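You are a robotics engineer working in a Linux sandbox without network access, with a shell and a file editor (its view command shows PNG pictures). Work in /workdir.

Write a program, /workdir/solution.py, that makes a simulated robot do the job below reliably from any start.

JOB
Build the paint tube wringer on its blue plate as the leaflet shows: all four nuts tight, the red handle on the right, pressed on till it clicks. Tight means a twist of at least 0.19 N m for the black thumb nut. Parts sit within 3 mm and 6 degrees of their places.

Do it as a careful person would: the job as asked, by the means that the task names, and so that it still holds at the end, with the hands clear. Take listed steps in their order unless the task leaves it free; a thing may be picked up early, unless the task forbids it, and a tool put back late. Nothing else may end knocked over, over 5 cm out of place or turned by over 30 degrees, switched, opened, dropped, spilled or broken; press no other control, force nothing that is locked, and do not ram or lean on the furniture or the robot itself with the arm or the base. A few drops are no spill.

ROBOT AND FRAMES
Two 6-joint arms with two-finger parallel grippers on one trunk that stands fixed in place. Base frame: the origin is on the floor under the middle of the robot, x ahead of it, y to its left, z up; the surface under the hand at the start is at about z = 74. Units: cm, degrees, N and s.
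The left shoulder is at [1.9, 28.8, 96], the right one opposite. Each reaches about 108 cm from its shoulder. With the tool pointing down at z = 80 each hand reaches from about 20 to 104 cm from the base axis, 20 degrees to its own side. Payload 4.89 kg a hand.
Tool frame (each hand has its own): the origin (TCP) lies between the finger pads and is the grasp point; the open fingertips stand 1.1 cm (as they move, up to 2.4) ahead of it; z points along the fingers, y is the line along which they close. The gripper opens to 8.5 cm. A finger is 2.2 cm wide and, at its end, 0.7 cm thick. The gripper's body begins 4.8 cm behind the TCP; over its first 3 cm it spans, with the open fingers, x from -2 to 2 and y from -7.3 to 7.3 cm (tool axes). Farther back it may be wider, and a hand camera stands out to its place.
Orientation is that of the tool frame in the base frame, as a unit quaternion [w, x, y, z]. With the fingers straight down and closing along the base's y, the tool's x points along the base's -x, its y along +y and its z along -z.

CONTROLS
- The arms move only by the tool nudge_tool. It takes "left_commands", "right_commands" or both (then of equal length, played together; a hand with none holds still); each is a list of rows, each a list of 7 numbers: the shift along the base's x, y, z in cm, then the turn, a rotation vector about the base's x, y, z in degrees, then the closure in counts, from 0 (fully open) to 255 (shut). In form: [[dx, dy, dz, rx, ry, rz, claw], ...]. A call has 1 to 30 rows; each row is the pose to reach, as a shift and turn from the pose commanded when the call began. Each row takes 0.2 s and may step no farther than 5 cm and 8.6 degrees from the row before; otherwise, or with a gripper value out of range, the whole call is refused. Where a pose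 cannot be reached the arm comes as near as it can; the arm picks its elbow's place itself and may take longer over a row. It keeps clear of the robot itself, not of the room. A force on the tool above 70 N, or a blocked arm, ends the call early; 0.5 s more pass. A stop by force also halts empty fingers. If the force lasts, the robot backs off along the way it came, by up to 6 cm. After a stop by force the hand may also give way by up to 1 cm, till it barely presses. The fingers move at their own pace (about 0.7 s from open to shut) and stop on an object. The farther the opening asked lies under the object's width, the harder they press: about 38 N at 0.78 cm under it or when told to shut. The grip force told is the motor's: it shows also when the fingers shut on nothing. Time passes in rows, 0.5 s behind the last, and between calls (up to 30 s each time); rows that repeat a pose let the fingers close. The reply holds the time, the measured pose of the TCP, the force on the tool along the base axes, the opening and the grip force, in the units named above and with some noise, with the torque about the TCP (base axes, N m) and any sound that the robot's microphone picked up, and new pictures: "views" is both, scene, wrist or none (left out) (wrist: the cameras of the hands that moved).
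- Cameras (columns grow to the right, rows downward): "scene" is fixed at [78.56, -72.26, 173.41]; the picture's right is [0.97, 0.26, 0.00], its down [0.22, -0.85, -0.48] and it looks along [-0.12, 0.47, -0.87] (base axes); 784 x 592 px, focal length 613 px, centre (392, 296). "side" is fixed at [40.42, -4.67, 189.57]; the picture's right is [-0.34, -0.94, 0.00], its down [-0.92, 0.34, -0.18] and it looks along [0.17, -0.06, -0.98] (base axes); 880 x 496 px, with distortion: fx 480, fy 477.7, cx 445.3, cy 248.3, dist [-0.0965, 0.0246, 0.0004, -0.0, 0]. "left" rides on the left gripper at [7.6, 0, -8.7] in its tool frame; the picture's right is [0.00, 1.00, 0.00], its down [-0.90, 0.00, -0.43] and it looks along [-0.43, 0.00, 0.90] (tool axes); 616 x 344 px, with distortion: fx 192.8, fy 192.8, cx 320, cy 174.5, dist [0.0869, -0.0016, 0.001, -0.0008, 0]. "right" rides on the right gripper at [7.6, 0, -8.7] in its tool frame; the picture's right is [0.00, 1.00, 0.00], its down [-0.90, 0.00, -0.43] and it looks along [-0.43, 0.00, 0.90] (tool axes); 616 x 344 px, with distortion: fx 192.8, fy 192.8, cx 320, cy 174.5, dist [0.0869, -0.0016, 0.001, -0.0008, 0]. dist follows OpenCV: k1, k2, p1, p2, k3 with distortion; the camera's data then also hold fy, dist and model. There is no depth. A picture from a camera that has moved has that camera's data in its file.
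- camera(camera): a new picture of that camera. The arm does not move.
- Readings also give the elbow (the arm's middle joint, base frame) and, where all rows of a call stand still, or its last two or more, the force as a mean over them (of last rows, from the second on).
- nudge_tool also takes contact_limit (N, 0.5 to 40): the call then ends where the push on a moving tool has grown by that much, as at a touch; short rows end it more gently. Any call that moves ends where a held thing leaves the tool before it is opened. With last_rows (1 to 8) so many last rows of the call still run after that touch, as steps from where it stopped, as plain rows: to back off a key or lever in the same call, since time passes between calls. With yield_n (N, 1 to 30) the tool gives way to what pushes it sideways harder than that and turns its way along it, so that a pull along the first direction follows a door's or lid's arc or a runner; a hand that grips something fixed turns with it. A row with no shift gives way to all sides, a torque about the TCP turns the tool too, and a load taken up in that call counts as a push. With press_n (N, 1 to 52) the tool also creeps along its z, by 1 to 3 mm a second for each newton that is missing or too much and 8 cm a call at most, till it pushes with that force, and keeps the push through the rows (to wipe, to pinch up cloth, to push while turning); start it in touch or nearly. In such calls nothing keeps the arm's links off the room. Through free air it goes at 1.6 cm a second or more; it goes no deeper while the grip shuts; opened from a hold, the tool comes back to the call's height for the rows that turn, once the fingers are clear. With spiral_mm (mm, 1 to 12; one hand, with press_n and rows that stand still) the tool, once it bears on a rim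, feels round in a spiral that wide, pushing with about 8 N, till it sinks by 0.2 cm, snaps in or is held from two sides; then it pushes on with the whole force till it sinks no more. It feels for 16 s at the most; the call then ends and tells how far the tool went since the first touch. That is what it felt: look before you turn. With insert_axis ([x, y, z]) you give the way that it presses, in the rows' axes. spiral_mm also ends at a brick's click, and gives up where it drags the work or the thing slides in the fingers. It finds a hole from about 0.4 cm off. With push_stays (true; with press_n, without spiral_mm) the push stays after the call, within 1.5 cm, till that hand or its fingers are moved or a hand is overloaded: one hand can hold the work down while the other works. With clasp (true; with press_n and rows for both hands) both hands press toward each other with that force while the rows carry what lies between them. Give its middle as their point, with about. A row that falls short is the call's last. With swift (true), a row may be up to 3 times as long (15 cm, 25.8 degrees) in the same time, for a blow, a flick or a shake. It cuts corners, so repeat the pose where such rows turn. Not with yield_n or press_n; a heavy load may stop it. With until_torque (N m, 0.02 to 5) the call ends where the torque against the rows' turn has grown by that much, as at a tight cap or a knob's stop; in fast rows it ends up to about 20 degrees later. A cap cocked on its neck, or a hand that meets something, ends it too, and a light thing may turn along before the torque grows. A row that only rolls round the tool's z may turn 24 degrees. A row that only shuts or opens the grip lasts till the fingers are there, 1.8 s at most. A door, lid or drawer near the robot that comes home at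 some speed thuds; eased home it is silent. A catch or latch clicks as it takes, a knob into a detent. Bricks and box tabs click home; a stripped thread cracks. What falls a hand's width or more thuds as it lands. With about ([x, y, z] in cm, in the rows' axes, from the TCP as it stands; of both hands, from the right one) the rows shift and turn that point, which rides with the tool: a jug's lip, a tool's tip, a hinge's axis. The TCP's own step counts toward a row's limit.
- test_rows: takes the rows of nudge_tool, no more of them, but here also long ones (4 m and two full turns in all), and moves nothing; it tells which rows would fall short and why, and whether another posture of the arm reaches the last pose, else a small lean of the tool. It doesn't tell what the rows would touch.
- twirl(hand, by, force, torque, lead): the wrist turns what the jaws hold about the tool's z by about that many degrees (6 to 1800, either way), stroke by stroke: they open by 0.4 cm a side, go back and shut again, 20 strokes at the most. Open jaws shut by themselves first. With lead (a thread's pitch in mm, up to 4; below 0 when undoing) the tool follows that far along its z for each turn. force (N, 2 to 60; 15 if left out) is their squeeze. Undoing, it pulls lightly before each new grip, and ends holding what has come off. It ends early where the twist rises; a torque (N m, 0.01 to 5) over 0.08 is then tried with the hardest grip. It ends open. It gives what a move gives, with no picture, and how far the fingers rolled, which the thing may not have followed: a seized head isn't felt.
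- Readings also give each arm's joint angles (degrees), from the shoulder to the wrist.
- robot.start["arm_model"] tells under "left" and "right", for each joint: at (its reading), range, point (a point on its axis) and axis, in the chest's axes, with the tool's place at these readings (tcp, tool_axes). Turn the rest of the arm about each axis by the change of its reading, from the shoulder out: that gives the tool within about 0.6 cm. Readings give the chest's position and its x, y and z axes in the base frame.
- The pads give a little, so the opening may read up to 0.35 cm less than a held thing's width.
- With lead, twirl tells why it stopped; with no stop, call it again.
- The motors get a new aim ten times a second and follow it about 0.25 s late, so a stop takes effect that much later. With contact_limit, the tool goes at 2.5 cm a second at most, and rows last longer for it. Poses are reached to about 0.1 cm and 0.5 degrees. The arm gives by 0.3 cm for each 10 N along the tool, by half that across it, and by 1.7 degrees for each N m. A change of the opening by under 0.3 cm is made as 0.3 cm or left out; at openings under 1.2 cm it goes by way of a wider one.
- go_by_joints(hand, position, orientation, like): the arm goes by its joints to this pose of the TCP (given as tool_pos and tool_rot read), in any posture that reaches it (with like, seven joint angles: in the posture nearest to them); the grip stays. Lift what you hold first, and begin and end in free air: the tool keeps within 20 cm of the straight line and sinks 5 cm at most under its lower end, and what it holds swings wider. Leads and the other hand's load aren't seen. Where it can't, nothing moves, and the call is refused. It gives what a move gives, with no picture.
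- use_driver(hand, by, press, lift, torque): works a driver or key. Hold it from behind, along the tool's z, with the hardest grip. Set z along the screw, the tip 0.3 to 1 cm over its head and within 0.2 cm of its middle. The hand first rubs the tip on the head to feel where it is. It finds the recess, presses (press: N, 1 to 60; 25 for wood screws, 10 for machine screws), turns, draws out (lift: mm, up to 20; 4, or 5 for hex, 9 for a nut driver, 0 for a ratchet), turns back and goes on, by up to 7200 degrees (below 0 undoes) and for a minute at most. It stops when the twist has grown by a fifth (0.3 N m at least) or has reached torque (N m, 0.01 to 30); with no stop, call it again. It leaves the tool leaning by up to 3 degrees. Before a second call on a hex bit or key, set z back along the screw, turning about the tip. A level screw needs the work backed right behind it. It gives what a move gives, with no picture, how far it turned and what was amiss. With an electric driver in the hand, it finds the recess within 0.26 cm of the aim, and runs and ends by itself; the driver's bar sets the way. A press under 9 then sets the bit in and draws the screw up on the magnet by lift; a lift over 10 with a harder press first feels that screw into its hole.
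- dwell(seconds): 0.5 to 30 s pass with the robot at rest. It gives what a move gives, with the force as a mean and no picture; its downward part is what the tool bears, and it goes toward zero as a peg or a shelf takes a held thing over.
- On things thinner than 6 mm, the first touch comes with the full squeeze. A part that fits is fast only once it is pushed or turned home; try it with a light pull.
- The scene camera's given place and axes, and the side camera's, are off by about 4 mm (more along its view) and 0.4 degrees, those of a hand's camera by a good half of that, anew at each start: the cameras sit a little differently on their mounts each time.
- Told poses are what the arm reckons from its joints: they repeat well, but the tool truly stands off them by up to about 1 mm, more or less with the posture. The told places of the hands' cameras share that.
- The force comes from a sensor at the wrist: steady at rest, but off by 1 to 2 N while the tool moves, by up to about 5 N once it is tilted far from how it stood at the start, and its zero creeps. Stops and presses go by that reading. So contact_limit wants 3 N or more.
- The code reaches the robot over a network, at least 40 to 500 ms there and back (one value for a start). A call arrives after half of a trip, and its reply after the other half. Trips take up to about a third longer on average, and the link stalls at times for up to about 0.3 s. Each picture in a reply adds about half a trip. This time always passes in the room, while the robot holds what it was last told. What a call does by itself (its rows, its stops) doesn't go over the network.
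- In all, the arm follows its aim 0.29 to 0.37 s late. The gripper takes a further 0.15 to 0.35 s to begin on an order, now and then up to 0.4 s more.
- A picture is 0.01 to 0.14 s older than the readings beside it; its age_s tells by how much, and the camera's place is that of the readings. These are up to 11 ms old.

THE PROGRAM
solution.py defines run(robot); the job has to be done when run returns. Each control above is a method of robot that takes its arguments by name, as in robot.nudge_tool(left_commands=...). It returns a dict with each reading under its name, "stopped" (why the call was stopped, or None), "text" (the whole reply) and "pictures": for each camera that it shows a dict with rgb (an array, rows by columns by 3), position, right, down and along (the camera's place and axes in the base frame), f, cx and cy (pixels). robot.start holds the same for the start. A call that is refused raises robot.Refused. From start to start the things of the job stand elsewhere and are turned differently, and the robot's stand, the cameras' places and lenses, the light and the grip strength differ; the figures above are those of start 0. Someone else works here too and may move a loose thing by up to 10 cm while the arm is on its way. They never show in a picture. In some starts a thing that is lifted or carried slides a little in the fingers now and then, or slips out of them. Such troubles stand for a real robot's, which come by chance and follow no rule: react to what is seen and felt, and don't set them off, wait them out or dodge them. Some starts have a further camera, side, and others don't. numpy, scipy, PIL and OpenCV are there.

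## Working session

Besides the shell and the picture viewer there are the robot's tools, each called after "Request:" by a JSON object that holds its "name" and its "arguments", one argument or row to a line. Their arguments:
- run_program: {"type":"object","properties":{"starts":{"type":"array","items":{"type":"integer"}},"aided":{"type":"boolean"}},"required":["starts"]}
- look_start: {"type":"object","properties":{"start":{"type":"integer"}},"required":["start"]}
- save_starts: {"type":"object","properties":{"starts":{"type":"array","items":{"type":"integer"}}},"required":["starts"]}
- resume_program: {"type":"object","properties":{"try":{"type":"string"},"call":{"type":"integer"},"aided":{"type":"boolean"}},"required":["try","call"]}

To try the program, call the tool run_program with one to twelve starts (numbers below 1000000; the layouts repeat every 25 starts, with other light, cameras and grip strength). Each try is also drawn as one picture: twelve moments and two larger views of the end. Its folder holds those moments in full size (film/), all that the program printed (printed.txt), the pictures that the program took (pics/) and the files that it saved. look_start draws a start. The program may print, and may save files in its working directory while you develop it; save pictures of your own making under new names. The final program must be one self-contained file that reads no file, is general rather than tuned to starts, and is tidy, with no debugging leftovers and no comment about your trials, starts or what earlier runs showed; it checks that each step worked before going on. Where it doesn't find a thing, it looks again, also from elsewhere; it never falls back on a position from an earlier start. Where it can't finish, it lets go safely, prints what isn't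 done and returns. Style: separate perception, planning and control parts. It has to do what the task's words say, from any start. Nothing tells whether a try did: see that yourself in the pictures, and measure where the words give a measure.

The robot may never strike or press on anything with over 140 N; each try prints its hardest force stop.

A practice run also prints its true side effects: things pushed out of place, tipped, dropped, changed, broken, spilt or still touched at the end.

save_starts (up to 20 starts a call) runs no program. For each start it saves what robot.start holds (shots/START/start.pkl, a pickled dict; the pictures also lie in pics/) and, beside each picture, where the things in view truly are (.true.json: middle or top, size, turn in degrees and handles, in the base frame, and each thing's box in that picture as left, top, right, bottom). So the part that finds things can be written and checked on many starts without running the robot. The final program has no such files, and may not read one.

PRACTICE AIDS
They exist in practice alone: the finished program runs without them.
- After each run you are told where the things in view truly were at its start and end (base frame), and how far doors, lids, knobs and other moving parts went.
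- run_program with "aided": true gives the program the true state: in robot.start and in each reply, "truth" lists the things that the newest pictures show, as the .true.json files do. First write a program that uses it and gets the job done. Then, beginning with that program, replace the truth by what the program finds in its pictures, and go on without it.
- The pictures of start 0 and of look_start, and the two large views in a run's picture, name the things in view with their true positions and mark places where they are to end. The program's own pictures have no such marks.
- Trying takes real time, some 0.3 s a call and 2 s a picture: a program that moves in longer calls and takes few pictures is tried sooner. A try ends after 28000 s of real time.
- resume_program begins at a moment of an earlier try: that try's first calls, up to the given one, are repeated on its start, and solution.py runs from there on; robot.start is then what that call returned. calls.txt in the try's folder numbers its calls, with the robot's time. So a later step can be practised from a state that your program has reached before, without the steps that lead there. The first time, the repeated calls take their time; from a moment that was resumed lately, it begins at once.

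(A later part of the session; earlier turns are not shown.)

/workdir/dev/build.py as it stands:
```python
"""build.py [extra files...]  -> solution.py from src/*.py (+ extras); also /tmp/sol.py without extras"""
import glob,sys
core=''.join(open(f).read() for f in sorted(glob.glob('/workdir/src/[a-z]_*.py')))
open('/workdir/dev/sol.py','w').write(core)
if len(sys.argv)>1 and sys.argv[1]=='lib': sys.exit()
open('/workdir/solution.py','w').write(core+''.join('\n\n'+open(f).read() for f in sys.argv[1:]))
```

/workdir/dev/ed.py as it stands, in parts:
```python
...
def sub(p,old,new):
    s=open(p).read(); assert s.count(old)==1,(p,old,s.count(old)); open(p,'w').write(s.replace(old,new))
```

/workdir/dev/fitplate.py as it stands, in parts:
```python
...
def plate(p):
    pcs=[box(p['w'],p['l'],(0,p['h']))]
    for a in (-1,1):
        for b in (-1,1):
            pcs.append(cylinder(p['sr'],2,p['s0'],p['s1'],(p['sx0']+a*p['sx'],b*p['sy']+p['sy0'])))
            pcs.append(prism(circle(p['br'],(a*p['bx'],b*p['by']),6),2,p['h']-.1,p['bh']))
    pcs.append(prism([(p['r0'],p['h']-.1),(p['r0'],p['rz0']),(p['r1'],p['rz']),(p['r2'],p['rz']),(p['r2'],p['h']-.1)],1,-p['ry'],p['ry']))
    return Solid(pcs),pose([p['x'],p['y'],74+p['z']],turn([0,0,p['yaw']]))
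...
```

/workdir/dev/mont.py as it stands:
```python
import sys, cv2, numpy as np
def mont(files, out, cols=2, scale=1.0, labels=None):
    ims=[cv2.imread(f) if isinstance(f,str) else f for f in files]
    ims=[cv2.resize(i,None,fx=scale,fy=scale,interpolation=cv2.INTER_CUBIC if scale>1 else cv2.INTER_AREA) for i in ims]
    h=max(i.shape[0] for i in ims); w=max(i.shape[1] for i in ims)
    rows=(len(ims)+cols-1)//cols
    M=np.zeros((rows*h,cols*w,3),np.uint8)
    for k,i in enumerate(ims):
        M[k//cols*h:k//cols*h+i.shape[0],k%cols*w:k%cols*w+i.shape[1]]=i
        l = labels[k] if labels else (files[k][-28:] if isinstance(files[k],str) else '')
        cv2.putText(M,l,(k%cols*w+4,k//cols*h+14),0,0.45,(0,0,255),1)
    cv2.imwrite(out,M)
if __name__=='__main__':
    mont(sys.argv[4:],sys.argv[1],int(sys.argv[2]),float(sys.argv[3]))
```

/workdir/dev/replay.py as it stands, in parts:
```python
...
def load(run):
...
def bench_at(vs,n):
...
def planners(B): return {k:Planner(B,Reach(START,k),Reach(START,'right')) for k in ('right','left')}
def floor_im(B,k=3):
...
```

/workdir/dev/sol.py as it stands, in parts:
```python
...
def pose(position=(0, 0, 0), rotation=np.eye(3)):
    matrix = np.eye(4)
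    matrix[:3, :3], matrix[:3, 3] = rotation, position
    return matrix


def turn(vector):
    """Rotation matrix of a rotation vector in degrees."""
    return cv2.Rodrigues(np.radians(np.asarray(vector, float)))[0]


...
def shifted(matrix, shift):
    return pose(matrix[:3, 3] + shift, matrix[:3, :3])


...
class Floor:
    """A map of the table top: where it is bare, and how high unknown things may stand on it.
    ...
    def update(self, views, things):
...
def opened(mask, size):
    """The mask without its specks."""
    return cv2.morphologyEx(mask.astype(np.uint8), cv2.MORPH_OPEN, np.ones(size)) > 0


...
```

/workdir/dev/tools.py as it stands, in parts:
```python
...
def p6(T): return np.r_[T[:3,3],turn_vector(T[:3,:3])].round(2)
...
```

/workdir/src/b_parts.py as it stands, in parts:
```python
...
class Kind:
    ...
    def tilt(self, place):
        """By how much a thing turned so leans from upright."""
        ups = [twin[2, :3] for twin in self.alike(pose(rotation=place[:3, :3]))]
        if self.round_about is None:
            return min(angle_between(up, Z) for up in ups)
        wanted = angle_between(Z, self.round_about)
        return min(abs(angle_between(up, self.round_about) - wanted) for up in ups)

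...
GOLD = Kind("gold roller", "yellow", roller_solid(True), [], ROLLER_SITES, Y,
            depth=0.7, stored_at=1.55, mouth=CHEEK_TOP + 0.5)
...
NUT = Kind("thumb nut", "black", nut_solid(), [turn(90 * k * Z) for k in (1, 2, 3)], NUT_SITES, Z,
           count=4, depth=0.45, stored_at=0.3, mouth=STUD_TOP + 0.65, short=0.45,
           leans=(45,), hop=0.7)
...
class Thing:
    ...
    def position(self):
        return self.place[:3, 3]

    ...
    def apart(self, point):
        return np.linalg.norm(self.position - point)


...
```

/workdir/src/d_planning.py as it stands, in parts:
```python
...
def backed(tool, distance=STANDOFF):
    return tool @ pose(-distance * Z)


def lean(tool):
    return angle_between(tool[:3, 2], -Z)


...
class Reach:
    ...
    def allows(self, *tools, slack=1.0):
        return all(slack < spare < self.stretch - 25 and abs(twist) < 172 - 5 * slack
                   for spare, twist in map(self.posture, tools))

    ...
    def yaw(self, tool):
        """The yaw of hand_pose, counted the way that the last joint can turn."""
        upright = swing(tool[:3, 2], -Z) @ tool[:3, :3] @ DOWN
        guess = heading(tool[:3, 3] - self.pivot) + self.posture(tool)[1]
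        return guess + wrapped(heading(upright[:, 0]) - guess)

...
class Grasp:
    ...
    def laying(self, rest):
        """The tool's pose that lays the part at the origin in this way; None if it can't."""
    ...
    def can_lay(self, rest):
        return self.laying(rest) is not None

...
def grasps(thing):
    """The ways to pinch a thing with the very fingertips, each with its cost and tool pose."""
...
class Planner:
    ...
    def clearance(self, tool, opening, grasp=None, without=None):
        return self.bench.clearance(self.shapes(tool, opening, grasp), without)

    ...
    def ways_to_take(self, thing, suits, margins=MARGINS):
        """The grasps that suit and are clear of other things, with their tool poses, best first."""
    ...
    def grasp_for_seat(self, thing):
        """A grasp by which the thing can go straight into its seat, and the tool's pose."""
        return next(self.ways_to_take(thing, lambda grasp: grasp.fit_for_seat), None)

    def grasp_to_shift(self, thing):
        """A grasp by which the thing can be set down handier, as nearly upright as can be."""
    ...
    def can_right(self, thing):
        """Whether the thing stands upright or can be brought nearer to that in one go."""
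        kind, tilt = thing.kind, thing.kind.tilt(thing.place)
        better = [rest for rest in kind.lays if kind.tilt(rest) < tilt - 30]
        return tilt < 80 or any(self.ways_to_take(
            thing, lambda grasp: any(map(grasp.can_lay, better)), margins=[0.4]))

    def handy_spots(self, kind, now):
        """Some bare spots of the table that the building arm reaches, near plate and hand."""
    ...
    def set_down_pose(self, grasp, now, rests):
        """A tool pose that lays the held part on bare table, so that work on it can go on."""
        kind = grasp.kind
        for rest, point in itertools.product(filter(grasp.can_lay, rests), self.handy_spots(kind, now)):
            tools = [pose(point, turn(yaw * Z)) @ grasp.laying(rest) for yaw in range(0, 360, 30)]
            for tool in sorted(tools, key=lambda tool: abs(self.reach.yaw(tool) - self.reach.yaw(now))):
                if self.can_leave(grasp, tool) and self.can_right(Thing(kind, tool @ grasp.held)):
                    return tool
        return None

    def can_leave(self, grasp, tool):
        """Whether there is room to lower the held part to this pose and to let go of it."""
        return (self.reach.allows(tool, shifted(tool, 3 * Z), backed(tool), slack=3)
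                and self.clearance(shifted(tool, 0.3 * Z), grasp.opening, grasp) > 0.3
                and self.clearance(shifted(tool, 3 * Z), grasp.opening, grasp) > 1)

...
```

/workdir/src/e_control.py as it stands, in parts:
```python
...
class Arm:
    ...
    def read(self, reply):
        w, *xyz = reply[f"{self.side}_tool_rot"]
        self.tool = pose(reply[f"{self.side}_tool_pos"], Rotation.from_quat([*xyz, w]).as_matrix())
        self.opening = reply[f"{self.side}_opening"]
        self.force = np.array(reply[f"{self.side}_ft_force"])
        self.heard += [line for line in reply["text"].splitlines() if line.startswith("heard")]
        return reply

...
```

```bash
cd /workdir; sed -n 381,700p src/c_perception.py; cat dev/log.py dev/sab.py dev/replay.py /tmp/a.py
```

```text
def climb(views, kind, place, steps):
    """The pose, moved by such steps and parts of them to where the views have its colour best."""
    best = colour_score(views, kind, place)
    for share in (1, 1, 0.5, 0.25):
        for step in share * np.diag(steps)[np.flatnonzero(steps)]:
            for trial in (nudged(place, step), nudged(place, -step)):
                if (score := colour_score(views, kind, trial)) > best:
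                    best, place = score, trial
                    break
    return place


def alike(a, b, distance, angle):
    """Whether two things lie so nearly the same way."""
    if a.kind is not b.kind or a.apart(b.position) > distance:
        return False
    axis = a.kind.round_about
    return any(angle > (turn_between(twin, b.place) if axis is None else
                        angle_between(twin[:3, :3] @ axis, b.place[:3, :3] @ axis))
               for twin in a.kind.alike(a.place))


def overlap(a, b):
    """Whether two things cover much of each other, seen from above."""
    hulls = [cv2.convexHull(apply(thing.place, thing.kind.solid.corners)[:, :2].astype(np.float32))
             for thing in (a, b)]
    return cv2.intersectConvexConvex(*hulls)[0] > 0.35 * min(map(cv2.contourArea, hulls))


def spot(views, kinds, table, wanted=in_work_area, tumbled=False):
    """Things of these kinds that the views show, the surest first."""
    rough = [(guess, view) for kind in kinds for view in views
             for guess in guesses(view, kind, kind.rests if tumbled else kind.rests[:1],
                                  table + (0.3 if tumbled else kind.stored_at), wanted)]
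    tried, found = [], []
    for guess, view in sorted(rough, key=lambda pair: pair[0].apart(pair[1].eye)):
        done = tried + [thing for thing in found if thing.score > 0.55]
        if any(alike(guess, other, 0.7, 20) for other in done):
            continue
        tried.append(guess)
        kind, near = guess.kind, best_views(views, guess) or [view]
        place = guess.place
        loose = 0.4 if tumbled or kind is NUT else 0
        if loose:
            place = at_best_height(near, guess, view.eye, (-0.6, 4.5 if tumbled else 0.9))
        if colour_score(near, kind, place) > 0.2:
            place = climb(near, kind, place, [0.3, 0.3, loose, 0, 0, 15 / kind.solid.radius])
            place = fit(near, edge_solid(kind), place, [0.5, 0.5, loose + 0.05, 0, 0, 8],
                        reaches=(3, 2, 1.5))
            found.append(rated(near, kind, place))
    surest = []
    for thing in sorted(found, key=lambda thing: -thing.score - 0.02 * thing.kind.solid.radius):
        if thing.score > 0.25 and not any(overlap(thing, other) for other in surest):
            surest.append(thing)
    return sorted(surest, key=lambda thing: -thing.score)


def at_best_height(views, thing, eye, span):
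    """The thing's pose, moved along the line of sight from the eye to where all views agree."""
    sight = (thing.position - eye) / (thing.position - eye)[2]
    places = [shifted(thing.place, lift * sight) for lift in sorted(np.arange(*span, 0.3), key=abs)]
    return max(places, key=lambda place: colour_score(views, thing.kind, place))


# ---- Looking closely at one thing ----

def refined(views, kind, place):
    """The thing at the nearest pose that fits the views; level, unless it clearly leans."""
    def fitted(start, lean):
        start = climb(views, kind, start, [0.25, 0.25, 0.25, lean, lean, swivel])
        place = fit(views, kind.solid, start, [0.3, 0.3, 0.3, lean, lean, swivel])
        return rated(views, kind, place)

    swivel = min(20 / kind.solid.radius, 8)
    level = kind.levelled(place, within=3)
    leaning = fitted(place, swivel)
    if level is None:
        level = kind.levelled(leaning.place, within=1.5 * swivel)
    if level is None:
        return leaning
    level = fitted(level, 0)
    return leaning if leaning.evidence > 1.1 * level.evidence else level


def attitudes(kind):
    """Rotations spread over all the ways that a thing of the kind can lie."""
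    height = np.linspace(0.99, -0.99, 100)
    around = np.arange(100) * np.pi * (3 - np.sqrt(5))
    directions = np.c_[np.cos(around), np.sin(around), height / np.sqrt(1 - height ** 2)]
    if kind.round_about is not None:
        return [swing(kind.round_about, direction) for direction in directions]
    return [turn(yaw * Z) @ swing(direction, Z) for direction in directions[::2]
            for yaw in range(0, 360, 20)]


def likeliest(views, kind, places, count):
    """Of many rough poses, the few unlike ones that the views' colours favour."""
    chosen = []
    for place in sorted(places, key=lambda place: -colour_score(views, kind, place)):
        if not any(alike(Thing(kind, place), Thing(kind, other), 1, 25) for other in chosen):
            chosen.append(place)
        if len(chosen) == count:
            break
    return chosen


def locate(views, guess):
    """The exact pose of a thing that two close views show about where it is guessed.

    It is tried as guessed, lying in each of its ways, and leaning in any way.
    """
    kind = guess.kind
    best = refined(views, kind, guess.place)
    for _ in range(2):
        middle = best.position
        tries = [place for rest in kind.rests for place in likeliest(
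            views, kind, [pose(middle, turn(yaw * Z) @ rest) for yaw in range(0, 360, 15)], 3)]
        tries += likeliest(views, kind, [pose(middle, way) for way in attitudes(kind)], 8)
        best = max([best] + [refined(views, kind, place) for place in tries],
                   key=lambda thing: thing.evidence)
        if not 0.3 < best.score < 0.68:
            break
    return best


def lacks_hole(views, thing):
    """Whether no dark hole shows where one faces the camera, as in a lid that looks like a nut."""
    darkness = []
    for view, (centre, normal, radius) in itertools.product(views, thing.kind.solid.holes):
        middle, facing = apply(thing.place, centre), thing.place[:3, :3] @ normal
        if unit(view.eye - middle) @ facing > 0.6:
            points = np.vstack([middle, middle + 1.8 * radius * spokes_round(facing)])
            inside, *around = sample(view.smooth, view.project(points)).mean(1) + 6
            darkness.append(np.log(np.median(around) / inside))
    return max(darkness, default=1) < 0.4


def seen_again(views, thing):
    """The thing as newer views show it, if it has stayed about where it was."""
    place = fit(views, thing.kind.solid, thing.place, [0.15, 0.15, 0.01, 0, 0, 1.5],
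                reaches=(3, 2, 1.5))
    hits = edge_hits(views, thing.kind.solid, place)
    return Thing(thing.kind, place, hits.sum() / max(len(hits), 40))


def in_fingers(view, kind, held):
    """The pose in the tool's frame of a part that is held about so."""
    place = fit([view], kind.solid, view.tool @ held, [0.3, 0.03, 0.3, 0.3, 4, 0.3],
                view.tool[:3, :3], reaches=(4, 3, 2, 1.5))
    return inverse(view.tool) @ place


def slide(view, kind, before):
    """How far a held part has slid along the fingers, judged across the line of sight."""
    fits = [in_fingers(view, kind, shifted(before, down * Z)) for down in (0, 0.35, 0.7, 1.05)]
    hits = [edge_hits([view], kind.solid, view.tool @ held).sum() for held in fits]
    now = fits[np.argmax(np.multiply(hits, (1.15, 1, 1, 1)))]
    sight = unit(now[:3, 3] - apply(inverse(view.tool), view.eye))
    across = unit(Z - sight[2] * sight)
    return (now[:3, 3] - before[:3, 3]) @ across / across[2]


# ---- What is known of the table ----

class Floor:
    """A map of the table top: where it is bare, and how high unknown things may stand on it.

    Large things, such as the leaflet and the wall, are taken to rise steeply from their foot.
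    """

    CELL, CORNER, SHAPE = 0.5, np.array([35, -85]), np.array([180, 290])
    BARE, WOOD, FOREIGN, COVERED, UNSEEN = range(5)

    def __init__(self, level):
        self.level = level
        corners = np.moveaxis(np.indices(self.SHAPE), 0, -1) * self.CELL + self.CORNER
        self.points = np.insert(corners, 2, level, axis=-1)
        self.cells = np.full(self.SHAPE, self.UNSEEN, np.uint8)
        self.large, self.heights = np.zeros(self.SHAPE, bool), np.zeros(self.SHAPE)

    def update(self, views, things):
        seen = np.min([self._cells_in(view, things) for view in views], axis=0)
        kept = (seen == self.UNSEEN) | (seen == self.COVERED) & (self.large | (self.cells == self.BARE))
        self.cells = np.where(kept, self.cells, seen)
        foreign = self.cells == self.FOREIGN
        dense = cv2.blur(foreign + 0.5 * (self.cells == self.WOOD), (41, 13)) > 0.8
        large = ~opened(~foreign, (7, 21)) & (cv2.dilate(np.uint8(dense), np.ones((13, 41))) > 0)
        self.large = large & (np.cumsum(self.cells == self.BARE, axis=0) > 40)
        widened = cv2.dilate(np.uint8(self.large), np.ones((5, 5)))
        self.heights = np.max([0.8 * opened(self.cells == self.WOOD, (3, 3)),
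                               3.5 * opened(foreign, (3, 3)),
                               2.1 * self.CELL * np.cumsum(widened, axis=0)], axis=0)

    def _cells_in(self, view, things):
        known, _ = view.outline([piece for thing in things for piece in thing.pieces])
        known = cv2.dilate(known, np.ones((7, 7))) > 0
        picture = np.select([view.colours["table"] > 0.5, known, view.colours["wood"] > 0.5],
                            [self.BARE, self.COVERED, self.WOOD], self.FOREIGN).astype(np.uint8)
        pixels = view.project(self.points)
        shown = view.shows(pixels) & (unit(self.points - view.eye)[..., 2] < -0.4)
        return np.where(shown, sample(picture, pixels, cv2.INTER_NEAREST), self.UNSEEN)

    def at(self, layer, points):
        index = np.clip(np.round((points[..., :2] - self.CORNER) / self.CELL), 0, self.SHAPE - 1)
        return layer[tuple(np.moveaxis(index.astype(int), -1, 0))]


def opened(mask, size):
    """The mask without its specks."""
    return cv2.morphologyEx(mask.astype(np.uint8), cv2.MORPH_OPEN, np.ones(size)) > 0


class Bench:
    """All that is known to stand on the table."""

    def __init__(self, plate):
        self.plate, self.level = plate, plate.position[2]
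        self.fixed, self.loose, self.mistaken = [plate], [], []
        self.blocked = []  # tool poses on the way to which the hand met something
        self.floor = Floor(self.level)

    @property
    def things(self):
        return self.fixed + self.loose

    @property
    def headroom(self):
        """A height that clears every loose part, wherever it may have been put meanwhile."""
        tops = [piece[:, 2].max() for thing in self.loose for piece in thing.pieces]
        return max(tops + [self.level + 4]) + 1.2

    def missing(self, kind):
        return kind.count - sum(thing.kind is kind for thing in self.things)

    def take_stock(self, views):
        """Enter the board, the parts and the rollers' cradle."""
        self.floor.update(views, self.fixed)
        self.fixed += [board for board in spot(views, [BOARD], self.level) if board.score > 0.5][:1]
        self.admit(spot(views, PARTS, self.level))
        rollers = [thing for thing in self.loose if thing.kind in (SILVER, GOLD)]
        if len(rollers) == 2 and abs(rollers[0].apart(rollers[1].position) - 5.7) < 0.7:
            middle = (rollers[0].position + rollers[1].position) / 2
            self.fixed.append(Thing(CRADLE, pose((*middle[:2], self.level), rollers[0].place[:3, :3])))
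        self.floor.update(views, self.things)

    def search(self, views, kind):
        """Enter parts of a kind that are missing, however they lie."""
        self.admit(spot(views, [kind], self.level, tumbled=True))
        self.floor.update(views, self.things)

    def admit(self, sighted):
        """Enter the likeliest of the sighted parts, as far as such parts are missing."""
        for thing in sorted(sighted, key=self.promise, reverse=True):
            known = any(other.kind.solid.distance(apply(inverse(other.place), thing.position)) < 0.1
                        or alike(thing, other, 1.2, 180) for other in self.things + self.mistaken)
            if self.missing(thing.kind) > 0 and self.promise(thing) > 0.25 and not known:
                self.loose.append(thing)

    def promise(self, thing):
        """A sighting's score, less for one far off or on the leaflet."""
        around = thing.position[:2] + circle(2.5, sides=8)
        odd = thing.apart(self.plate.position) > 50 or self.floor.at(self.floor.large, around).any()
        return thing.score - 0.3 * odd

    def others(self, thing):
        return [other for other in self.things if other is not thing]

    def unmasked(self, views, thing):
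        """The views without what hides the thing in them."""
        return [view.behind(self.others(thing), thing.position[2] + 0.3) for view in views]

    def clearance(self, shapes, without=None, far=2.0):
        """How near the shapes come to the table or to anything on it (`far` at most)."""
        least = far
        for solid, place in shapes:
            points = apply(place, solid.probes)
            ground = self.level + self.floor.at(self.floor.heights, points)
            least = min(least, (points[:, 2] - ground).min() + 0.15)
            low, high = points.min(0) - far, points.max(0) + far
            for thing in self.others(without):
                other = thing.kind.solid
                if np.linalg.norm(np.clip(thing.position, low, high) - thing.position) < other.radius:
                    local = inverse(thing.place) @ place
                    least = min(least, other.gap(apply(local, solid.probes), far),
                                solid.gap(apply(inverse(local), other.probes), far))
        return least

    def free_spots(self, room):
        """Points of bare table with so much room around them."""
        free = (self.floor.heights == 0) & (self.floor.cells < Floor.COVERED)
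        free = (~opened(~free, (2, 2))).astype(np.uint8)
        for thing in self.things:
            cells = (np.vstack(thing.pieces)[:, :2] - Floor.CORNER) / Floor.CELL
            cv2.fillConvexPoly(free, cv2.convexHull(cells[:, ::-1].astype(np.int32)), 0)
        roomy = cv2.distanceTransform(free, cv2.DIST_L2, 5) * Floor.CELL > room
        return self.floor.points[::4, ::4][roomy[::4, ::4]]
# ---- development logging (not part of the program) ----
import gzip, pickle, sys, time, traceback
np.set_printoptions(precision=2, suppress=True, linewidth=200)
_T = open('trace.txt', 'w'); _V = []; _S = dict(n=0, t=0, truth=None)
def _p6(T): return np.r_[T[:3, 3], turn_vector(T[:3, :3])].round(2)
def _note(*a): print(*a, file=_T, flush=True)
def _stack():
    f, out = sys._getframe(2), []
    while f and f.f_code.co_name not in ('run', '_run'):
        if not f.f_code.co_name.startswith(('_', '<')) and f.f_code.co_name not in ('play', 'read', 'build', 'install', 'call'): out.append(f.f_code.co_name)
        f = f.f_back
    return '>'.join(out[::-1])
_read = Arm.read
def _r(self, reply):
    _read(self, reply)
    if reply is not self.robot.start:
        _S['n'] += 1; _S['t'] = reply['time']
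        if reply.get('truth'): _S['truth'] = reply['truth']
        extra = [l[:110] for l in reply['text'].split('\n') if l and not l.startswith(('left_', 'right_', 'time', 'chest', 'truth', 'right joints', 'left joints'))]
        _note('#%d %.0fs %s %s' % (_S['n'], reply['time'], self.side[0], _stack()), self.tool[:3, 3].round(2), 'yaw%.0f ln%.0f' % (self.reach.yaw(self.tool), lean(self.tool)), 'F', self.force, 'w', self.opening, extra or '')
    return reply
Arm.read = _r
_look = Arm.look
def _l(self):
    v = _look(self); pic = dict(v.picture); pic['rgb'] = cv2.imencode('.png', pic['rgb'])[1]
    _V.append(dict(n=_S['n'], tag=_stack(), side=self.side, pic=pic, pos=self.position.copy(), opening=self.opening, mount=self.mount,
                   held=None if self.grasp is None else (self.grasp.kind.name, self.grasp.held), truth=_S['truth'],
                   bench=_B[0].bench and [[(t.kind.name, t.place.copy(), t.score) for t in l] for l in (_B[0].bench.fixed, _B[0].bench.loose)] + [(_B[0].bench.floor.cells, _B[0].bench.floor.large, _B[0].bench.floor.heights.astype(np.float16))]))
    return v
Arm.look = _l
_B = []
_init = Hands.__init__
def _i(self, robot): _init(self, robot); _B.append(self)
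Hands.__init__ = _i
_NAMES = {CHEEK: 'wringer cheek', BRONZE: 'bronze', SPACER: 'black spacer', WHITE: 'white', SILVER: 'silver', GOLD: 'gold', BAR: 'red bridge', NUT: 'black thumb', HANDLE: 'red wind'}
def _true(kind, p):
    c = [t for t in _S['truth'] or [] if t['name'].startswith(_NAMES.get(kind, '?'))]
    if not c: return ''
    t = min(c, key=lambda t: np.linalg.norm(t['centre'] - p))
    return 'TRUE-%s tilt %s' % (np.array(t['centre']) - p, t['tilt'])
def _show(x):
    if isinstance(x, Thing): return '%s %s tilt%.0f sc%.2f ev%.0f %s' % (x.kind.name, _p6(x.place), x.kind.tilt(x.place), x.score, x.evidence, _true(x.kind, x.position))
    if isinstance(x, Grasp): return 'Grasp(%s w%.1f o%.1f seat%d)' % (_p6(x.held), x.width, x.opening, x.fit_for_seat)
    if isinstance(x, np.ndarray) and x.shape == (4, 4): return str(_p6(x))
    if isinstance(x, (list, tuple)): return '[' + ', '.join(map(_show, x)) + ']'
    if isinstance(x, View): return 'view'
    return repr(x)[:80]
def _wrap(owner, name, after=None):
    f = owner[name] if isinstance(owner, dict) else getattr(owner, name)
    def _w(*a, **k):
        t = time.process_time(); r = f(*a, **k)
        _note('   =', name, after(r, *a) if after else _show(r), 'cpu%.1f' % (time.process_time() - t)); return r
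    owner.__setitem__(name, _w) if isinstance(owner, dict) else setattr(owner, name, _w)
for _n in ('locate', 'seen_again', 'calibrate'): _wrap(globals(), _n)
_wrap(globals(), 'in_fingers', lambda r, v, k, h: '%s d%s r%s hits%.2f %s' % (k.name, r[:3, 3] - h[:3, 3], turn_vector(r[:3, :3] @ h[:3, :3].T), edge_hits([v], k.solid, v.tool @ r).mean(), _true(k, (v.tool @ r)[:3, 3])))
for _n in ('grasp_for_seat', 'grasp_to_shift', 'set_down_pose', 'seat_pose'): _wrap(Planner, _n)
_wrap(Scout, 'sees_in_place'); _wrap(globals(), 'slide'); _wrap(Builder, 'press_flush'); _wrap(globals(), 'lacks_hole')
_rated = rated
def rated(*a):
    r = _rated(*a)
    if sys._getframe(1).f_code.co_name == 'shown': _note('   = shown', _show(r))
    return r
_wrap(Builder, 'lower_into', lambda r, b, s: 'load-seat %s' % (b.arm.load.position - s.position))
_wrap(Scout, 'touch_plate')
for _n in ('take_stock', 'search'): _wrap(Bench, _n, lambda r, b, *a: ''.join('\n      ' + _show(t) for t in (b.things if len(a) == 1 else [t for t in b.loose if t.kind is a[1]])))
_ti = Trouble.__init__
def _t(self, *a): _ti(self, *a); _note('   ! TROUBLE', *a)
Trouble.__init__ = _t
_run = run
def run(robot):
    try: _run(robot)
    except Exception: _note(traceback.format_exc()); raise
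    finally: pickle.dump(_V, gzip.open('views.pkl', 'wb', 1)); print('calls', _S['n'], 'time', _S['t'], 'cpu %.0f' % time.process_time())
# ---- development only: drop parts on purpose, to practise the recovery ----
_D = dict(rng=None, left=None, done=set())
_P_DROP = 0.4
_pick = Hands.pick_up
def _pu(self, arm, thing, grasp, tool):
    if _D['rng'] is None: _D['rng'] = np.random.default_rng(int(abs(self.right.robot.start['left_tool_pos'][0]) * 1000 + self.right.robot.start['pictures']['scene']['rgb'].sum()) % 2**31)
    _D['left'] = None
    _pick(self, arm, thing, grasp, tool)
    step = len(self.bench.fixed)
    if step not in _D['done']:
        _D['done'].add(step)
        if _D['rng'].random() < _P_DROP: _D['left'] = int(_D['rng'].integers(0, 11))
Hands.pick_up = _pu
_play = Arm.play
def _pl(self, poses, **options):
    if _D['left'] is None or self.grasp is None or options: return _play(self, poses, **options)
    if _D['left'] >= len(poses):
        _D['left'] -= len(poses); return _play(self, poses, **options)
    k, _D['left'] = _D['left'], None
    poses = (list(poses) + [poses[-1]] * 4)[:min(k + 4, 30)]
    rows = [[*map(float, t[:3, 3] - self.position), *map(float, turn_vector(t[:3, :3] @ self.tool[:3, :3].T)), self.claw if i < k else claw_for(self.opening + 0.9)] for i, t in enumerate(poses)]
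    _note('   ! DROP', self.grasp.kind.name); print('(drop %s)' % self.grasp.kind.name)
    self.call(self.robot.nudge_tool, **{f'{self.side}_commands': rows})
    self.call(self.robot.nudge_tool, **{f'{self.side}_commands': [[0] * 6 + [claw_for(self.grasp.width + 0.9)]] * 3})
    self.call(self.robot.nudge_tool, **{f'{self.side}_commands': [[0] * 6 + [255]]})
    raise Trouble('it has slipped out of the fingers')
Arm.play = _pl
import sys; sys.path.insert(0,'/workdir/dev')
from tools import *
import gzip
K={k.name:k for k in PARTS+[BOARD,PLATE,CRADLE]}
START=pickle.load(open('/workdir/shots/0/start.pkl','rb'))
def load(run):
    f=glob.glob(f'/workdir/runs/{run}*/views.pkl')[0] if '/' not in run else run
    out=[]
    for d in pickle.load(gzip.open(f) if open(f,'rb').read(2)==b'\x1f\x8b' else open(f,'rb')):
        pic=dict(d['pic']); pic['rgb']=cv2.imdecode(pic['rgb'],1)
        v=View.from_hand(pic,d['pos'],d['mount'],d['opening']); v.__dict__.update({k:d[k] for k in d if k not in('pic','opening')}); out.append(v)
    final={v.side:v.mount for v in out}
    for v in out: v.camera=v.tool@final[v.side]
    return out
def bench_at(vs,n):
    v=[v for v in vs if v.n<=n][-1]
    a,b=[[Thing(K[k],p,sc) for k,p,sc in l] for l in v.bench[:2]]
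    B=Bench(a[0]); B.fixed,B.loose=a,b
    if len(v.bench)>2:
        B.floor.cells,B.floor.large,h=v.bench[2]; B.floor.heights=h.astype(float)
    else:
        first=[u for u in vs if u.bench][0]
        B.floor.update([u for u in vs if 'survey' in u.tag and not u.bench],[Thing(K[k],p) for l in first.bench[:2] for k,p,_ in l])
        B.floor.update([u for u in vs if u.n<=n][-2:],B.things)
    return B
def planners(B): return {k:Planner(B,Reach(START,k),Reach(START,'right')) for k in ('right','left')}
def floor_im(B,k=3):
    F=B.floor; pal=np.array([(120,200,120),(60,120,190),(0,0,255),(200,200,200),(60,60,60)],np.uint8)
    a=pal[F.cells]; b=cv2.applyColorMap(np.clip(F.heights*20,0,255).astype(np.uint8),cv2.COLORMAP_JET)
    ims=[cv2.resize(x,None,fx=k,fy=k,interpolation=cv2.INTER_NEAREST) for x in (a,b)]
    for im in ims:
        for t in B.things:
            c=((np.vstack(t.pieces)[:,:2]-F.CORNER)/F.CELL+.5)*k
            cv2.polylines(im,[cv2.convexHull(c[:,::-1].astype(np.int32))],True,(255,255,255) if im is ims[1] else (0,0,0))
    return [x[::-1,::-1].copy() for x in ims]
import sys; sys.path.insert(0,'/workdir/dev')
from replay import *
def chain(run,n,kind,pick=None):
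    vs=load(run); B=bench_at(vs,n); PL=planners(B); xs=[t for t in B.loose if t.kind is kind]
    x=min(xs,key=lambda t:t.apart(B.plate.position)); t0=time.time(); print(run,p6(x.place),'tilt',kind.tilt(x.place))
    for i in range(4):
        g=PL['right'].grasp_for_seat(x)
        if g: print('  seat',p6(g[0].held),'lean',lean(g[1]),'low',PL['right'].lowest(g[1],g[0].width)); break
        g=PL['right'].grasp_to_shift(x)
        if not g: print('  NONE'); break
        B.loose.remove(x); T=PL['right'].set_down_pose(g[0],g[1],kind.lays); x=Thing(kind,T@g[0].held); B.loose.append(x)
        print('  shift w',g[0].width,p6(g[0].held),'lean %.0f -> %.0f'%(lean(g[1]),lean(T)),p6(x.place),'tilt %.0f'%kind.tilt(x.place))
    print('  t',time.time()-t0)
chain('013_start82',535,GOLD); chain('013_start78',736,HANDLE); chain('013_start76',1121,HANDLE); chain('013_start77',735,NUT)
```

```bash
cd /workdir; export OMP_NUM_THREADS=1; cat dev/tools.py | head -40; cat > /tmp/b.py <<'E'
import sys; sys.path.insert(0,'/workdir/dev')
from replay import *
vs=load('013_start82'); B=bench_at(vs,535); PL=planners(B)
x=[t for t in B.loose if t.kind is GOLD][0]
print(p6(x.place), x.place[:3,1], B.level, B.plate.position)
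a,b=floor_im(B,4)
sel=[v for v in vs if 500<v.n<=560][-4:]
print([(v.n,v.tag) for v in sel])
top=np.vstack([np.hstack([sel[0].rgb,sel[1].rgb]),np.hstack([sel[2].rgb,sel[3].rgb])])[:,:,::-1]
a=a[:500,:]; b=b[:500,:]
cv2.imwrite('/workdir/v/roll82.png',top)
cv2.imwrite('/workdir/v/roll82f.png',np.vstack([a,b]))
E
timeout 300 python -u /tmp/b.py
```

```text
import sys,pickle,json,glob,os,time
sys.path.insert(0,'/workdir/dev')
from sol import *
import sol
from mont import mont
np.set_printoptions(precision=3,suppress=True,linewidth=170)
def draw(v,items,k=4,crop=None,pad=12,gamma=.75,size=None,covers=()):
    us=[seen_edges(v,S,inverse(v.camera)@T,covers)[1] for S,T in items]
    u=np.vstack(us) if us else np.zeros((0,2))
    if crop is None:
        a=np.vstack([v.project(apply(T,S.corners)) for S,T in items]).clip(0,v.size-1)
        crop=[*np.maximum(a.min(0)-pad,0).astype(int),*(a.max(0)+pad).astype(int)]
    im=(255*(v.rgb[crop[1]:crop[3],crop[0]:crop[2],::-1]/255.)**gamma).astype(np.uint8)
    if size: k=size/max(im.shape)
    im=cv2.resize(im,None,fx=k,fy=k,interpolation=cv2.INTER_CUBIC)
    for p in u: cv2.circle(im,tuple(np.round(((p-crop[:2]+.5)*k-.5)*16).astype(int)),12,(255,0,255),-1,cv2.LINE_AA,4)
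    return im
def p6(T): return np.r_[T[:3,3],turn_vector(T[:3,:3])].round(2)
SETS=[25,28,30,32,40,44,26,29,35,47,48,38]
def survey(s):
    log,th=pickle.load(open(f'/workdir/runs/007_start{s}/log.pkl','rb'))
    vs=[]
    for tag,side,pic,p,w in log:
        v=View.from_hand(pic,p,CAMERA_MOUNT,w); v.tag,v.side=tag,side; vs.append(v)
    return vs,th
def bgr(v): return v.rgb[...,::-1].copy()
NAMES={CHEEK:'wringer cheek',BRONZE:'bronze',SPACER:'black spacer',WHITE:'white',SILVER:'silver',GOLD:'gold',BAR:'red bridge',NUT:'black thumb',HANDLE:'red wind'}
def kind_of(t): return [k for k,n in NAMES.items() if t['name'].startswith(n)][0]
def true_poses(th):
    out=[]
    gold=[t for t in th if 'gold' in t['name']]
    for t in th:
        k=kind_of(t); T=pose(t['centre'],turn((t['yaw']+90)*Z))
        if k in (SILVER,GOLD):
            T=pose(t['centre'],turn((gold[0]['yaw']-140)*Z))@pose((0,.85*(k is GOLD),0))
        out.append((k,T,t))
    return out
def ortho(v,T,w,l,z,res=.04,grid=True,gamma=.7):
    xs=np.arange(-w/2,w/2,res); ys=np.arange(-l/2,l/2,res)
    P=np.stack(np.broadcast_arrays(xs[None,:],-ys[:,None],z),-1)
[ 93.5  -27.42  75.27   0.28   4.4    0.62] [-0.011  1.     0.005] 74.04512869071046 [ 77.488 -24.025  74.045]
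[(530, 'find>inspect>look_from'), (532, 'find>inspect>look_from'), (535, 'find>inspect>look_from'), (537, 'find>inspect>look_from')]
```

View /workdir/v/roll82.png

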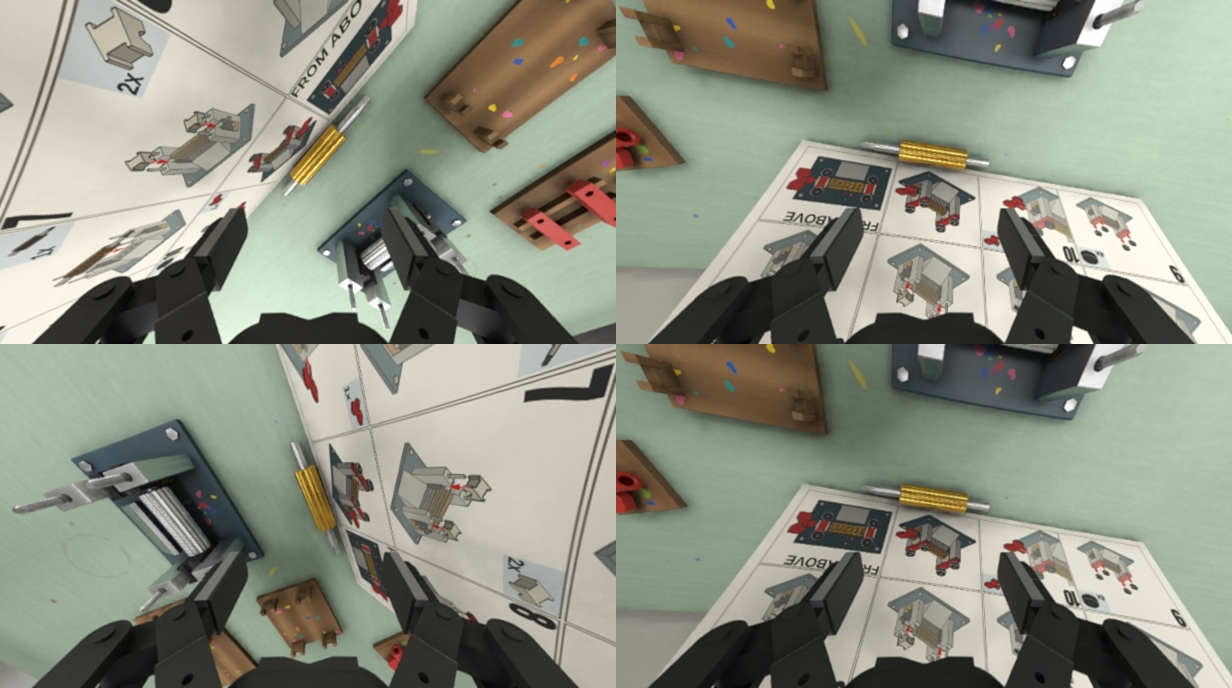

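View /workdir/v/roll82f.png

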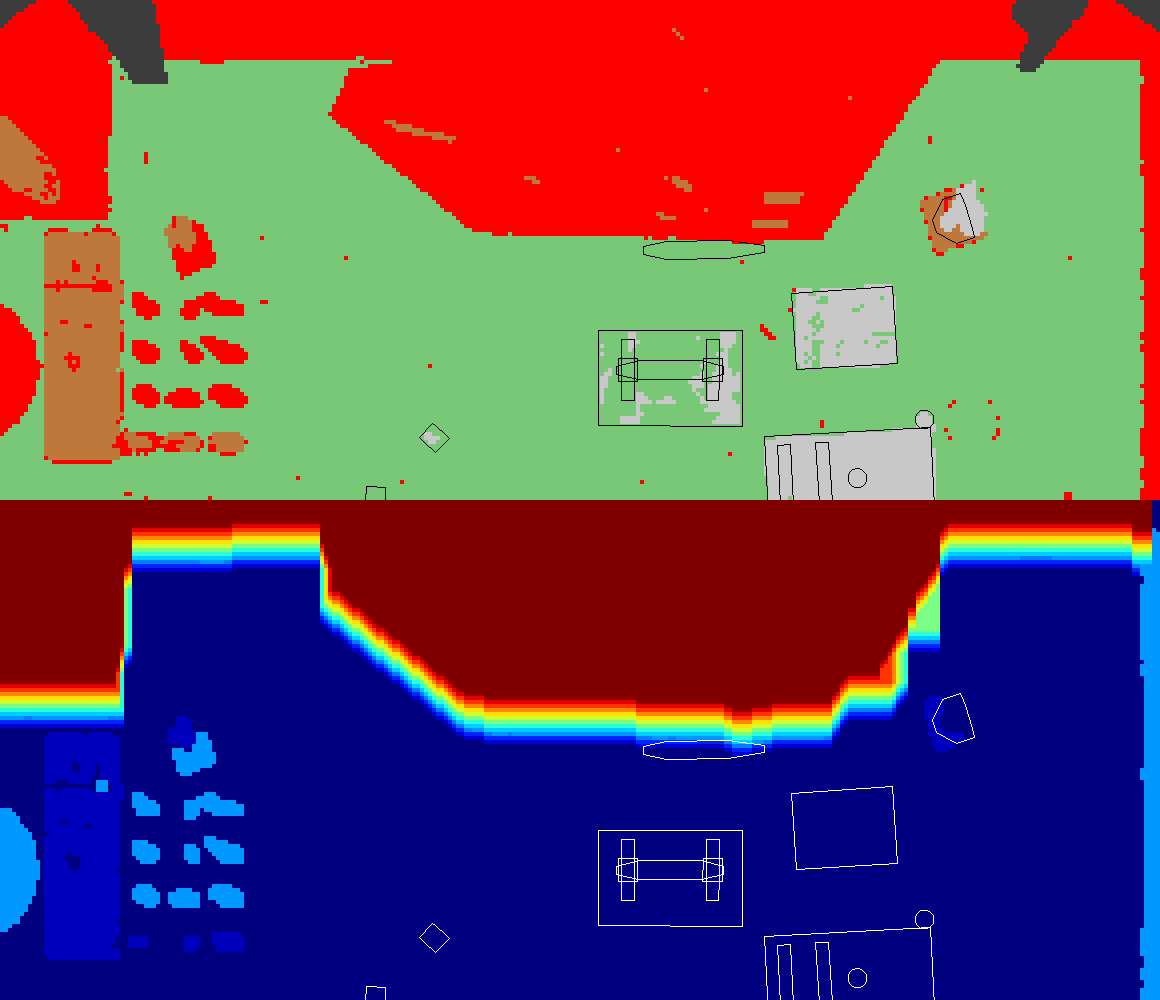

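```bash
cd /workdir; export OMP_NUM_THREADS=1; grep -n "set_down_pose\|grasp_to_shift\|TROUBLE\|DROP" runs/013_start83/trace.txt | awk '{print substr($0,1,200)}' | tail -60
```

```text
162:   ! DROP bronze block
166:   ! TROUBLE it has slipped out of the fingers
185:   = set_down_pose [ 49.   -18.66  76.55  90.73 -90.73  52.38] cpu0.2
186:   = grasp_to_shift [Grasp([ -0.     0.     2.71  52.38  90.73 -90.73] w1.5 o2.7 seat0), [ 52.81 -10.37  77.83 -80.31 130.27  21.52]] cpu0.6
200:   = set_down_pose [ 49.   -18.65  76.54  91.   -91.    52.12] cpu0.1
215:   = set_down_pose [ 45.4  -13.    76.66   0.   140.    -0.  ] cpu0.0
216:   = grasp_to_shift [Grasp([   0.      0.      2.5   104.09 -104.09  -37.89] w2.8 o4.0 seat0), [  50.87  -21.12   76.88   -0.76 -130.     -0.36]] cpu0.1
230:   = set_down_pose [ 47.58 -20.18  76.63  36.45 136.05 -13.25] cpu0.0
301:   ! DROP bronze block
305:   ! TROUBLE it has slipped out of the fingers
421:   ! DROP black spacer
425:   ! TROUBLE it has slipped out of the fingers
444:   = set_down_pose [ 53.   -17.    76.84   0.   180.     0.  ] cpu0.0
445:   = grasp_to_shift [Grasp([   0.      0.      1.6   127.28 -127.28    0.  ] w2.8 o4.0 seat0), [  58.7    -7.69   76.96   -4.7  -179.94    0.  ]] cpu0.2
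459:   = set_down_pose [  53.02  -17.     76.86   -0.   -179.76   -0.  ] cpu0.0
532:   ! TROUBLE it has slipped out of the fingers
776:   ! DROP red bar
780:   ! TROUBLE it has slipped out of the fingers
853:   ! DROP thumb nut
857:   ! TROUBLE it has slipped out of the fingers
936:   ! DROP thumb nut
940:   ! TROUBLE it has slipped out of the fingers
1021:   ! DROP thumb nut
1025:   ! TROUBLE it has slipped out of the fingers
1147:   = set_down_pose None cpu101.4
1148:   = set_down_pose None cpu106.8
1149:   = set_down_pose None cpu107.8
1150:   = set_down_pose None cpu104.0
1151:   = set_down_pose None cpu109.1
1152:   = set_down_pose None cpu103.9
1153:   = set_down_pose [ 53.49 -25.    76.7    0.   150.     0.  ] cpu0.7
1154:   = grasp_to_shift [Grasp([ -0.63   0.     1.94   0.   -60.     0.  ] w2.4 o3.6 seat0), [  65.4   -48.82   77.06  -15.69 -119.2    -9.06]] cpu643.4
1168:   = set_down_pose [ 53.7  -24.25  76.7   39.01 145.58 -10.44] cpu0.6
1169:   ! DROP thumb nut
1173:   ! TROUBLE it has slipped out of the fingers
1192:   = set_down_pose [ 55.   -23.74  76.9  104.09 104.09 -37.89] cpu0.6
1193:   = grasp_to_shift [Grasp([  0.15   0.     2.14   0.   -50.     0.  ] w2.4 o3.1 seat0), [  63.84  -40.01   77.63  -82.47 -107.47  -38.46]] cpu3.1
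1207:   = set_down_pose [ 54.35 -23.88  76.9   71.59 123.99 -26.07] cpu0.6
1223:   = set_down_pose [ 54.39 -15.95  76.67  73.99 128.16 -23.33] cpu0.0
1224:   = grasp_to_shift [Grasp([  0.11   0.     2.27 171.67   0.   -54.13] w2.4 o3.6 seat0), [  55.76  -27.03   76.47  -64.99 -111.02  -33.77]] cpu0.3
1236:   = set_down_pose [ 54.41 -21.97  76.67  74.   128.17 -23.32] cpu0.0
1310:   ! DROP red handle
1314:   ! TROUBLE it has slipped out of the fingers
```

```bash
cd /workdir; export OMP_NUM_THREADS=1; sed -n 1138,1156p runs/013_start83/trace.txt | cut -c1-220; cat > /tmp/c.py <<'E'
import sys; sys.path.insert(0,'/workdir/dev')
from replay import *
vs=load('013_start83')
import re
lines=open(glob.glob('/workdir/runs/013_start83/trace.txt')[0]).read().split('\n')
n=int([l for l in lines[1147:] if l.startswith('#')][0].split()[0][1:])
B=bench_at(vs,n+6); PL=planners(B); P=PL['right']
for t in B.loose: print(t.kind.name,p6(t.place),t.kind.tilt(t.place))
x=min([t for t in B.loose if t.kind is NUT],key=lambda t:t.apart([65.4,-48.8,75]))
for rest in NUT.lays:
    t0=time.time()
    ways=list(itertools.islice(P.ways_to_take(x,lambda g:g.can_lay(rest)),2))
    print(NUT.tilt(rest),p6(pose(rotation=rest)),len(ways),time.time()-t0)
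    for g,tool in ways:
        T=pose((53,-25,B.level))@g.laying(rest); th=Thing(NUT,T@g.held); t0=time.time()
        print('   ',p6(g.held),g.width,'lean',lean(tool),lean(T),p6(th.place),[P.can_right(Thing(NUT,pose((53,-25,B.level),turn(y*Z))@g.laying(rest)@g.held)) for y in (0,90,180,270)],time.time()-t0)
E
timeout 500 python -u /tmp/c.py
```

```text
      thumb nut [ 64.13 -48.44  75.03   0.     0.    -6.35] tilt0 sc0.73 ev106 TRUE-[-0.03  0.04  0.37] tilt 180 cpu24.7
#790 2221s r find>inspect>look_from>go>move [ 64.1  -48.45  97.05] yaw114 ln0 F [-0.4  0.4 -0.1] w 8.48 
#791 2228s r find>inspect>look_from>go>creep>move [ 64.11 -48.46  83.01] yaw113 ln0 F [ 0.  -0.2  0.1] w 8.48 
#792 2229s r find>inspect>look_from>look [ 64.11 -48.46  83.01] yaw113 ln0 F [ 0.   0.5 -0.1] w 8.48 
#793 2233s r find>inspect>look_from>go>move [ 64.11 -48.45  83.03] yaw-6 ln0 F [ 0.  -0.2  0.1] w 8.48 
#794 2234s r find>inspect>look_from>look [ 64.11 -48.45  83.03] yaw-6 ln0 F [-0.2  0.   0.2] w 8.48 
   = locate thumb nut [  64.08  -48.47   75.54  -24.42 -178.34   -0.  ] tilt180 sc0.77 ev94 TRUE-[ 0.02  0.07 -0.14] tilt 180 cpu1.7
   = lacks_hole np.False_ cpu0.0
   = grasp_for_seat None cpu0.2
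   = set_down_pose None cpu101.4
   = set_down_pose None cpu106.8
   = set_down_pose None cpu107.8
   = set_down_pose None cpu104.0
   = set_down_pose None cpu109.1
   = set_down_pose None cpu103.9
   = set_down_pose [ 53.49 -25.    76.7    0.   150.     0.  ] cpu0.7
   = grasp_to_shift [Grasp([ -0.63   0.     1.94   0.   -60.     0.  ] w2.4 o3.6 seat0), [  65.4   -48.82   77.06  -15.69 -119.2    -9.06]] cpu643.4
#795 2266s r fetch>pick_up>grip [ 64.11 -48.45  83.03] yaw-6 ln0 F [-0.3 -0.1 -0.1] w 3.64 
#796 2269s r fetch>pick_up>go>move [ 68.81 -49.67  83.03] yaw-15 ln60 F [1.4 5.3 0.2] w 3.64 
red handle [ 73.69 -51.66  75.72  -0.    -0.     9.45] 0.00011459665254114654
thumb nut [  64.08  -48.47   75.54  -24.42 -178.34   -0.  ] 179.99977080669493
0.0 [0. 0. 0. 0. 0. 0.] 0 0.27324962615966797
44.999885403462066 [ 0.  0.  0. 45.  0.  0.] 0 0.2788052558898926
44.999885403462066 [  0.   0.   0. -45.   0.   0.] 0 0.2759361267089844
44.999885403462066 [ 0.  0.  0.  0. 45.  0.] 0 0.26844215393066406
44.999885403462066 [  0.   0.   0.   0. -45.   0.] 0 0.26944708824157715
89.99988540334746 [ 0.  0.  0. 90.  0.  0.] 0 0.27092933654785156
89.99988540334746 [  0.   0.   0. -90.  -0.  -0.] 0 0.2699134349822998
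89.99988540334746 [ 0.  0.  0.  0. 90.  0.] 0 2.2712602615356445
89.99988540334746 [  0.   0.   0.  -0. -90.  -0.] 0 1.6978309154510498
179.99977080669493 [  0.   0.   0.   0. 180.   0.] 2 1.8597567081451416
    [-0.    0.    2.07  0.    0.    0.  ] 2.4 lean 0.00011459665254114654 0.00011459665254114654 [ 53.   -25.    74.65   0.   180.     0.  ] [False, False, False, False] 4.930417537689209
    [   0.      0.      2.07    0.     -0.   -180.  ] 2.4 lean 0.00011459665254114654 0.00011459665254114654 [ 53.   -25.    74.65   0.   180.     0.  ] [False, False, False, False] 4.874941825866699
```

```bash
cd /workdir; export OMP_NUM_THREADS=1; cat dev/ed.py; cat > /tmp/e.py <<'E'
import sys; sys.path.insert(0,'/workdir/dev')
from ed import *
sub(D,'''        kind = grasp.kind
        for rest, point in itertools.product(filter(grasp.can_lay, rests), self.handy_spots(kind, now)):
            tools = [pose(point, turn(yaw * Z)) @ grasp.laying(rest) for yaw in range(0, 360, 30)]
            for tool in sorted(tools, key=lambda tool: abs(self.reach.yaw(tool) - self.reach.yaw(now))):
                if self.can_leave(grasp, tool) and self.can_right(Thing(kind, tool @ grasp.held)):
                    return tool
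        return None
''','''        for rest in filter(grasp.can_lay, rests):
            for tool in itertools.islice(self.ways_to_lay(grasp, rest, now), 16):
                if self.can_right(Thing(grasp.kind, tool @ grasp.held)):
                    return tool
        return None

    def ways_to_lay(self, grasp, rest, now):
        """Tool poses that lay the held part on the table in this way, the nearest first."""
        for point in self.handy_spots(grasp.kind, now):
            tools = [pose(point, turn(yaw * Z)) @ grasp.laying(rest) for yaw in range(0, 360, 30)]
            tools.sort(key=lambda tool: abs(self.reach.yaw(tool) - self.reach.yaw(now)))
            yield from (tool for tool in tools if self.can_leave(grasp, tool))
''')
sub(P,'''        widened = cv2.dilate(np.uint8(self.large), np.ones((5, 5)))
        self.heights = np.max([0.8 * opened(self.cells == self.WOOD, (3, 3)),
                               3.5 * opened(foreign, (3, 3)),
''','''        widened = cv2.dilate(np.uint8(self.large), np.ones((1, 5)))
        self.heights = np.max([0.8 * opened(self.cells == self.WOOD, (3, 3)),
                               3.5 * opened(foreign & ~self.large, (3, 3)),
''')
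E
python /tmp/e.py; python dev/build.py lib; cat > /tmp/b.py <<'E'
import sys; sys.path.insert(0,'/workdir/dev')
from replay import *
vs=load('013_start82'); B=bench_at(vs,535); PL=planners(B)
B.floor.update([v for v in vs if 530<=v.n<=535],B.things)
x=[t for t in B.loose if t.kind is GOLD][0]
P=PL['right']
i=np.round((x.position[:2]-Floor.CORNER)/.5).astype(int); print(x.position, B.floor.heights[i[0]-1:i[0]+8,i[1]-10:i[1]+11:2])
t0=time.time(); print(P.grasp_for_seat(x)); g=P.grasp_to_shift(x); print(g and (g[0].width,p6(g[0].held),lean(g[1]),p6(g[1])),time.time()-t0)
for c,g,t in sorted(grasps(x),key=lambda o:o[0]):
    if g.width>7: print(c,p6(t),'lean %.0f'%lean(t),P.reach.allows(t, shifted(t, 2 * Z), backed(t)),'%.2f'%P.clearance(t,g.width,without=x),[round(P.clearance(backed(t,b),g.opening),2) for b in (0,2,4)])
    if c>70: break
E
timeout 300 python -u /tmp/b.py
```

```text
B,P,D,C='/workdir/src/b_parts.py','/workdir/src/c_perception.py','/workdir/src/d_planning.py','/workdir/src/e_control.py'
def sub(p,old,new):
    s=open(p).read(); assert s.count(old)==1,(p,old,s.count(old)); open(p,'w').write(s.replace(old,new))
[ 93.501 -27.421  75.272] [[0.   0.   0.   0.   0.   0.   0.   0.   0.   0.   0.  ]
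 [0.   0.   0.   0.   0.   0.   0.   0.   0.   0.   0.  ]
 [1.05 0.   0.   0.   0.   0.   0.   0.   0.   0.   0.  ]
 [2.1  1.05 0.   0.   0.   0.   0.   0.   0.   0.   0.  ]
 [3.15 2.1  1.05 1.05 1.05 1.05 1.05 1.05 1.05 1.05 1.05]
 [4.2  3.15 2.1  2.1  2.1  2.1  2.1  2.1  2.1  2.1  2.1 ]
 [5.25 4.2  3.15 3.15 3.15 3.15 3.15 3.15 3.15 3.15 3.15]
 [6.3  5.25 4.2  4.2  4.2  4.2  4.2  4.2  4.2  4.2  4.2 ]
 [7.35 6.3  5.25 5.25 5.25 5.25 5.25 5.25 5.25 5.25 5.25]]
None
(2.3, array([   2.6 ,    0.  ,    2.28,  127.28, -127.28,    0.  ]), np.float64(29.94412099899685), array([  92.34,  -24.84,   77.26, -110.77,  109.76,  -29.04])) 3.097346305847168
```

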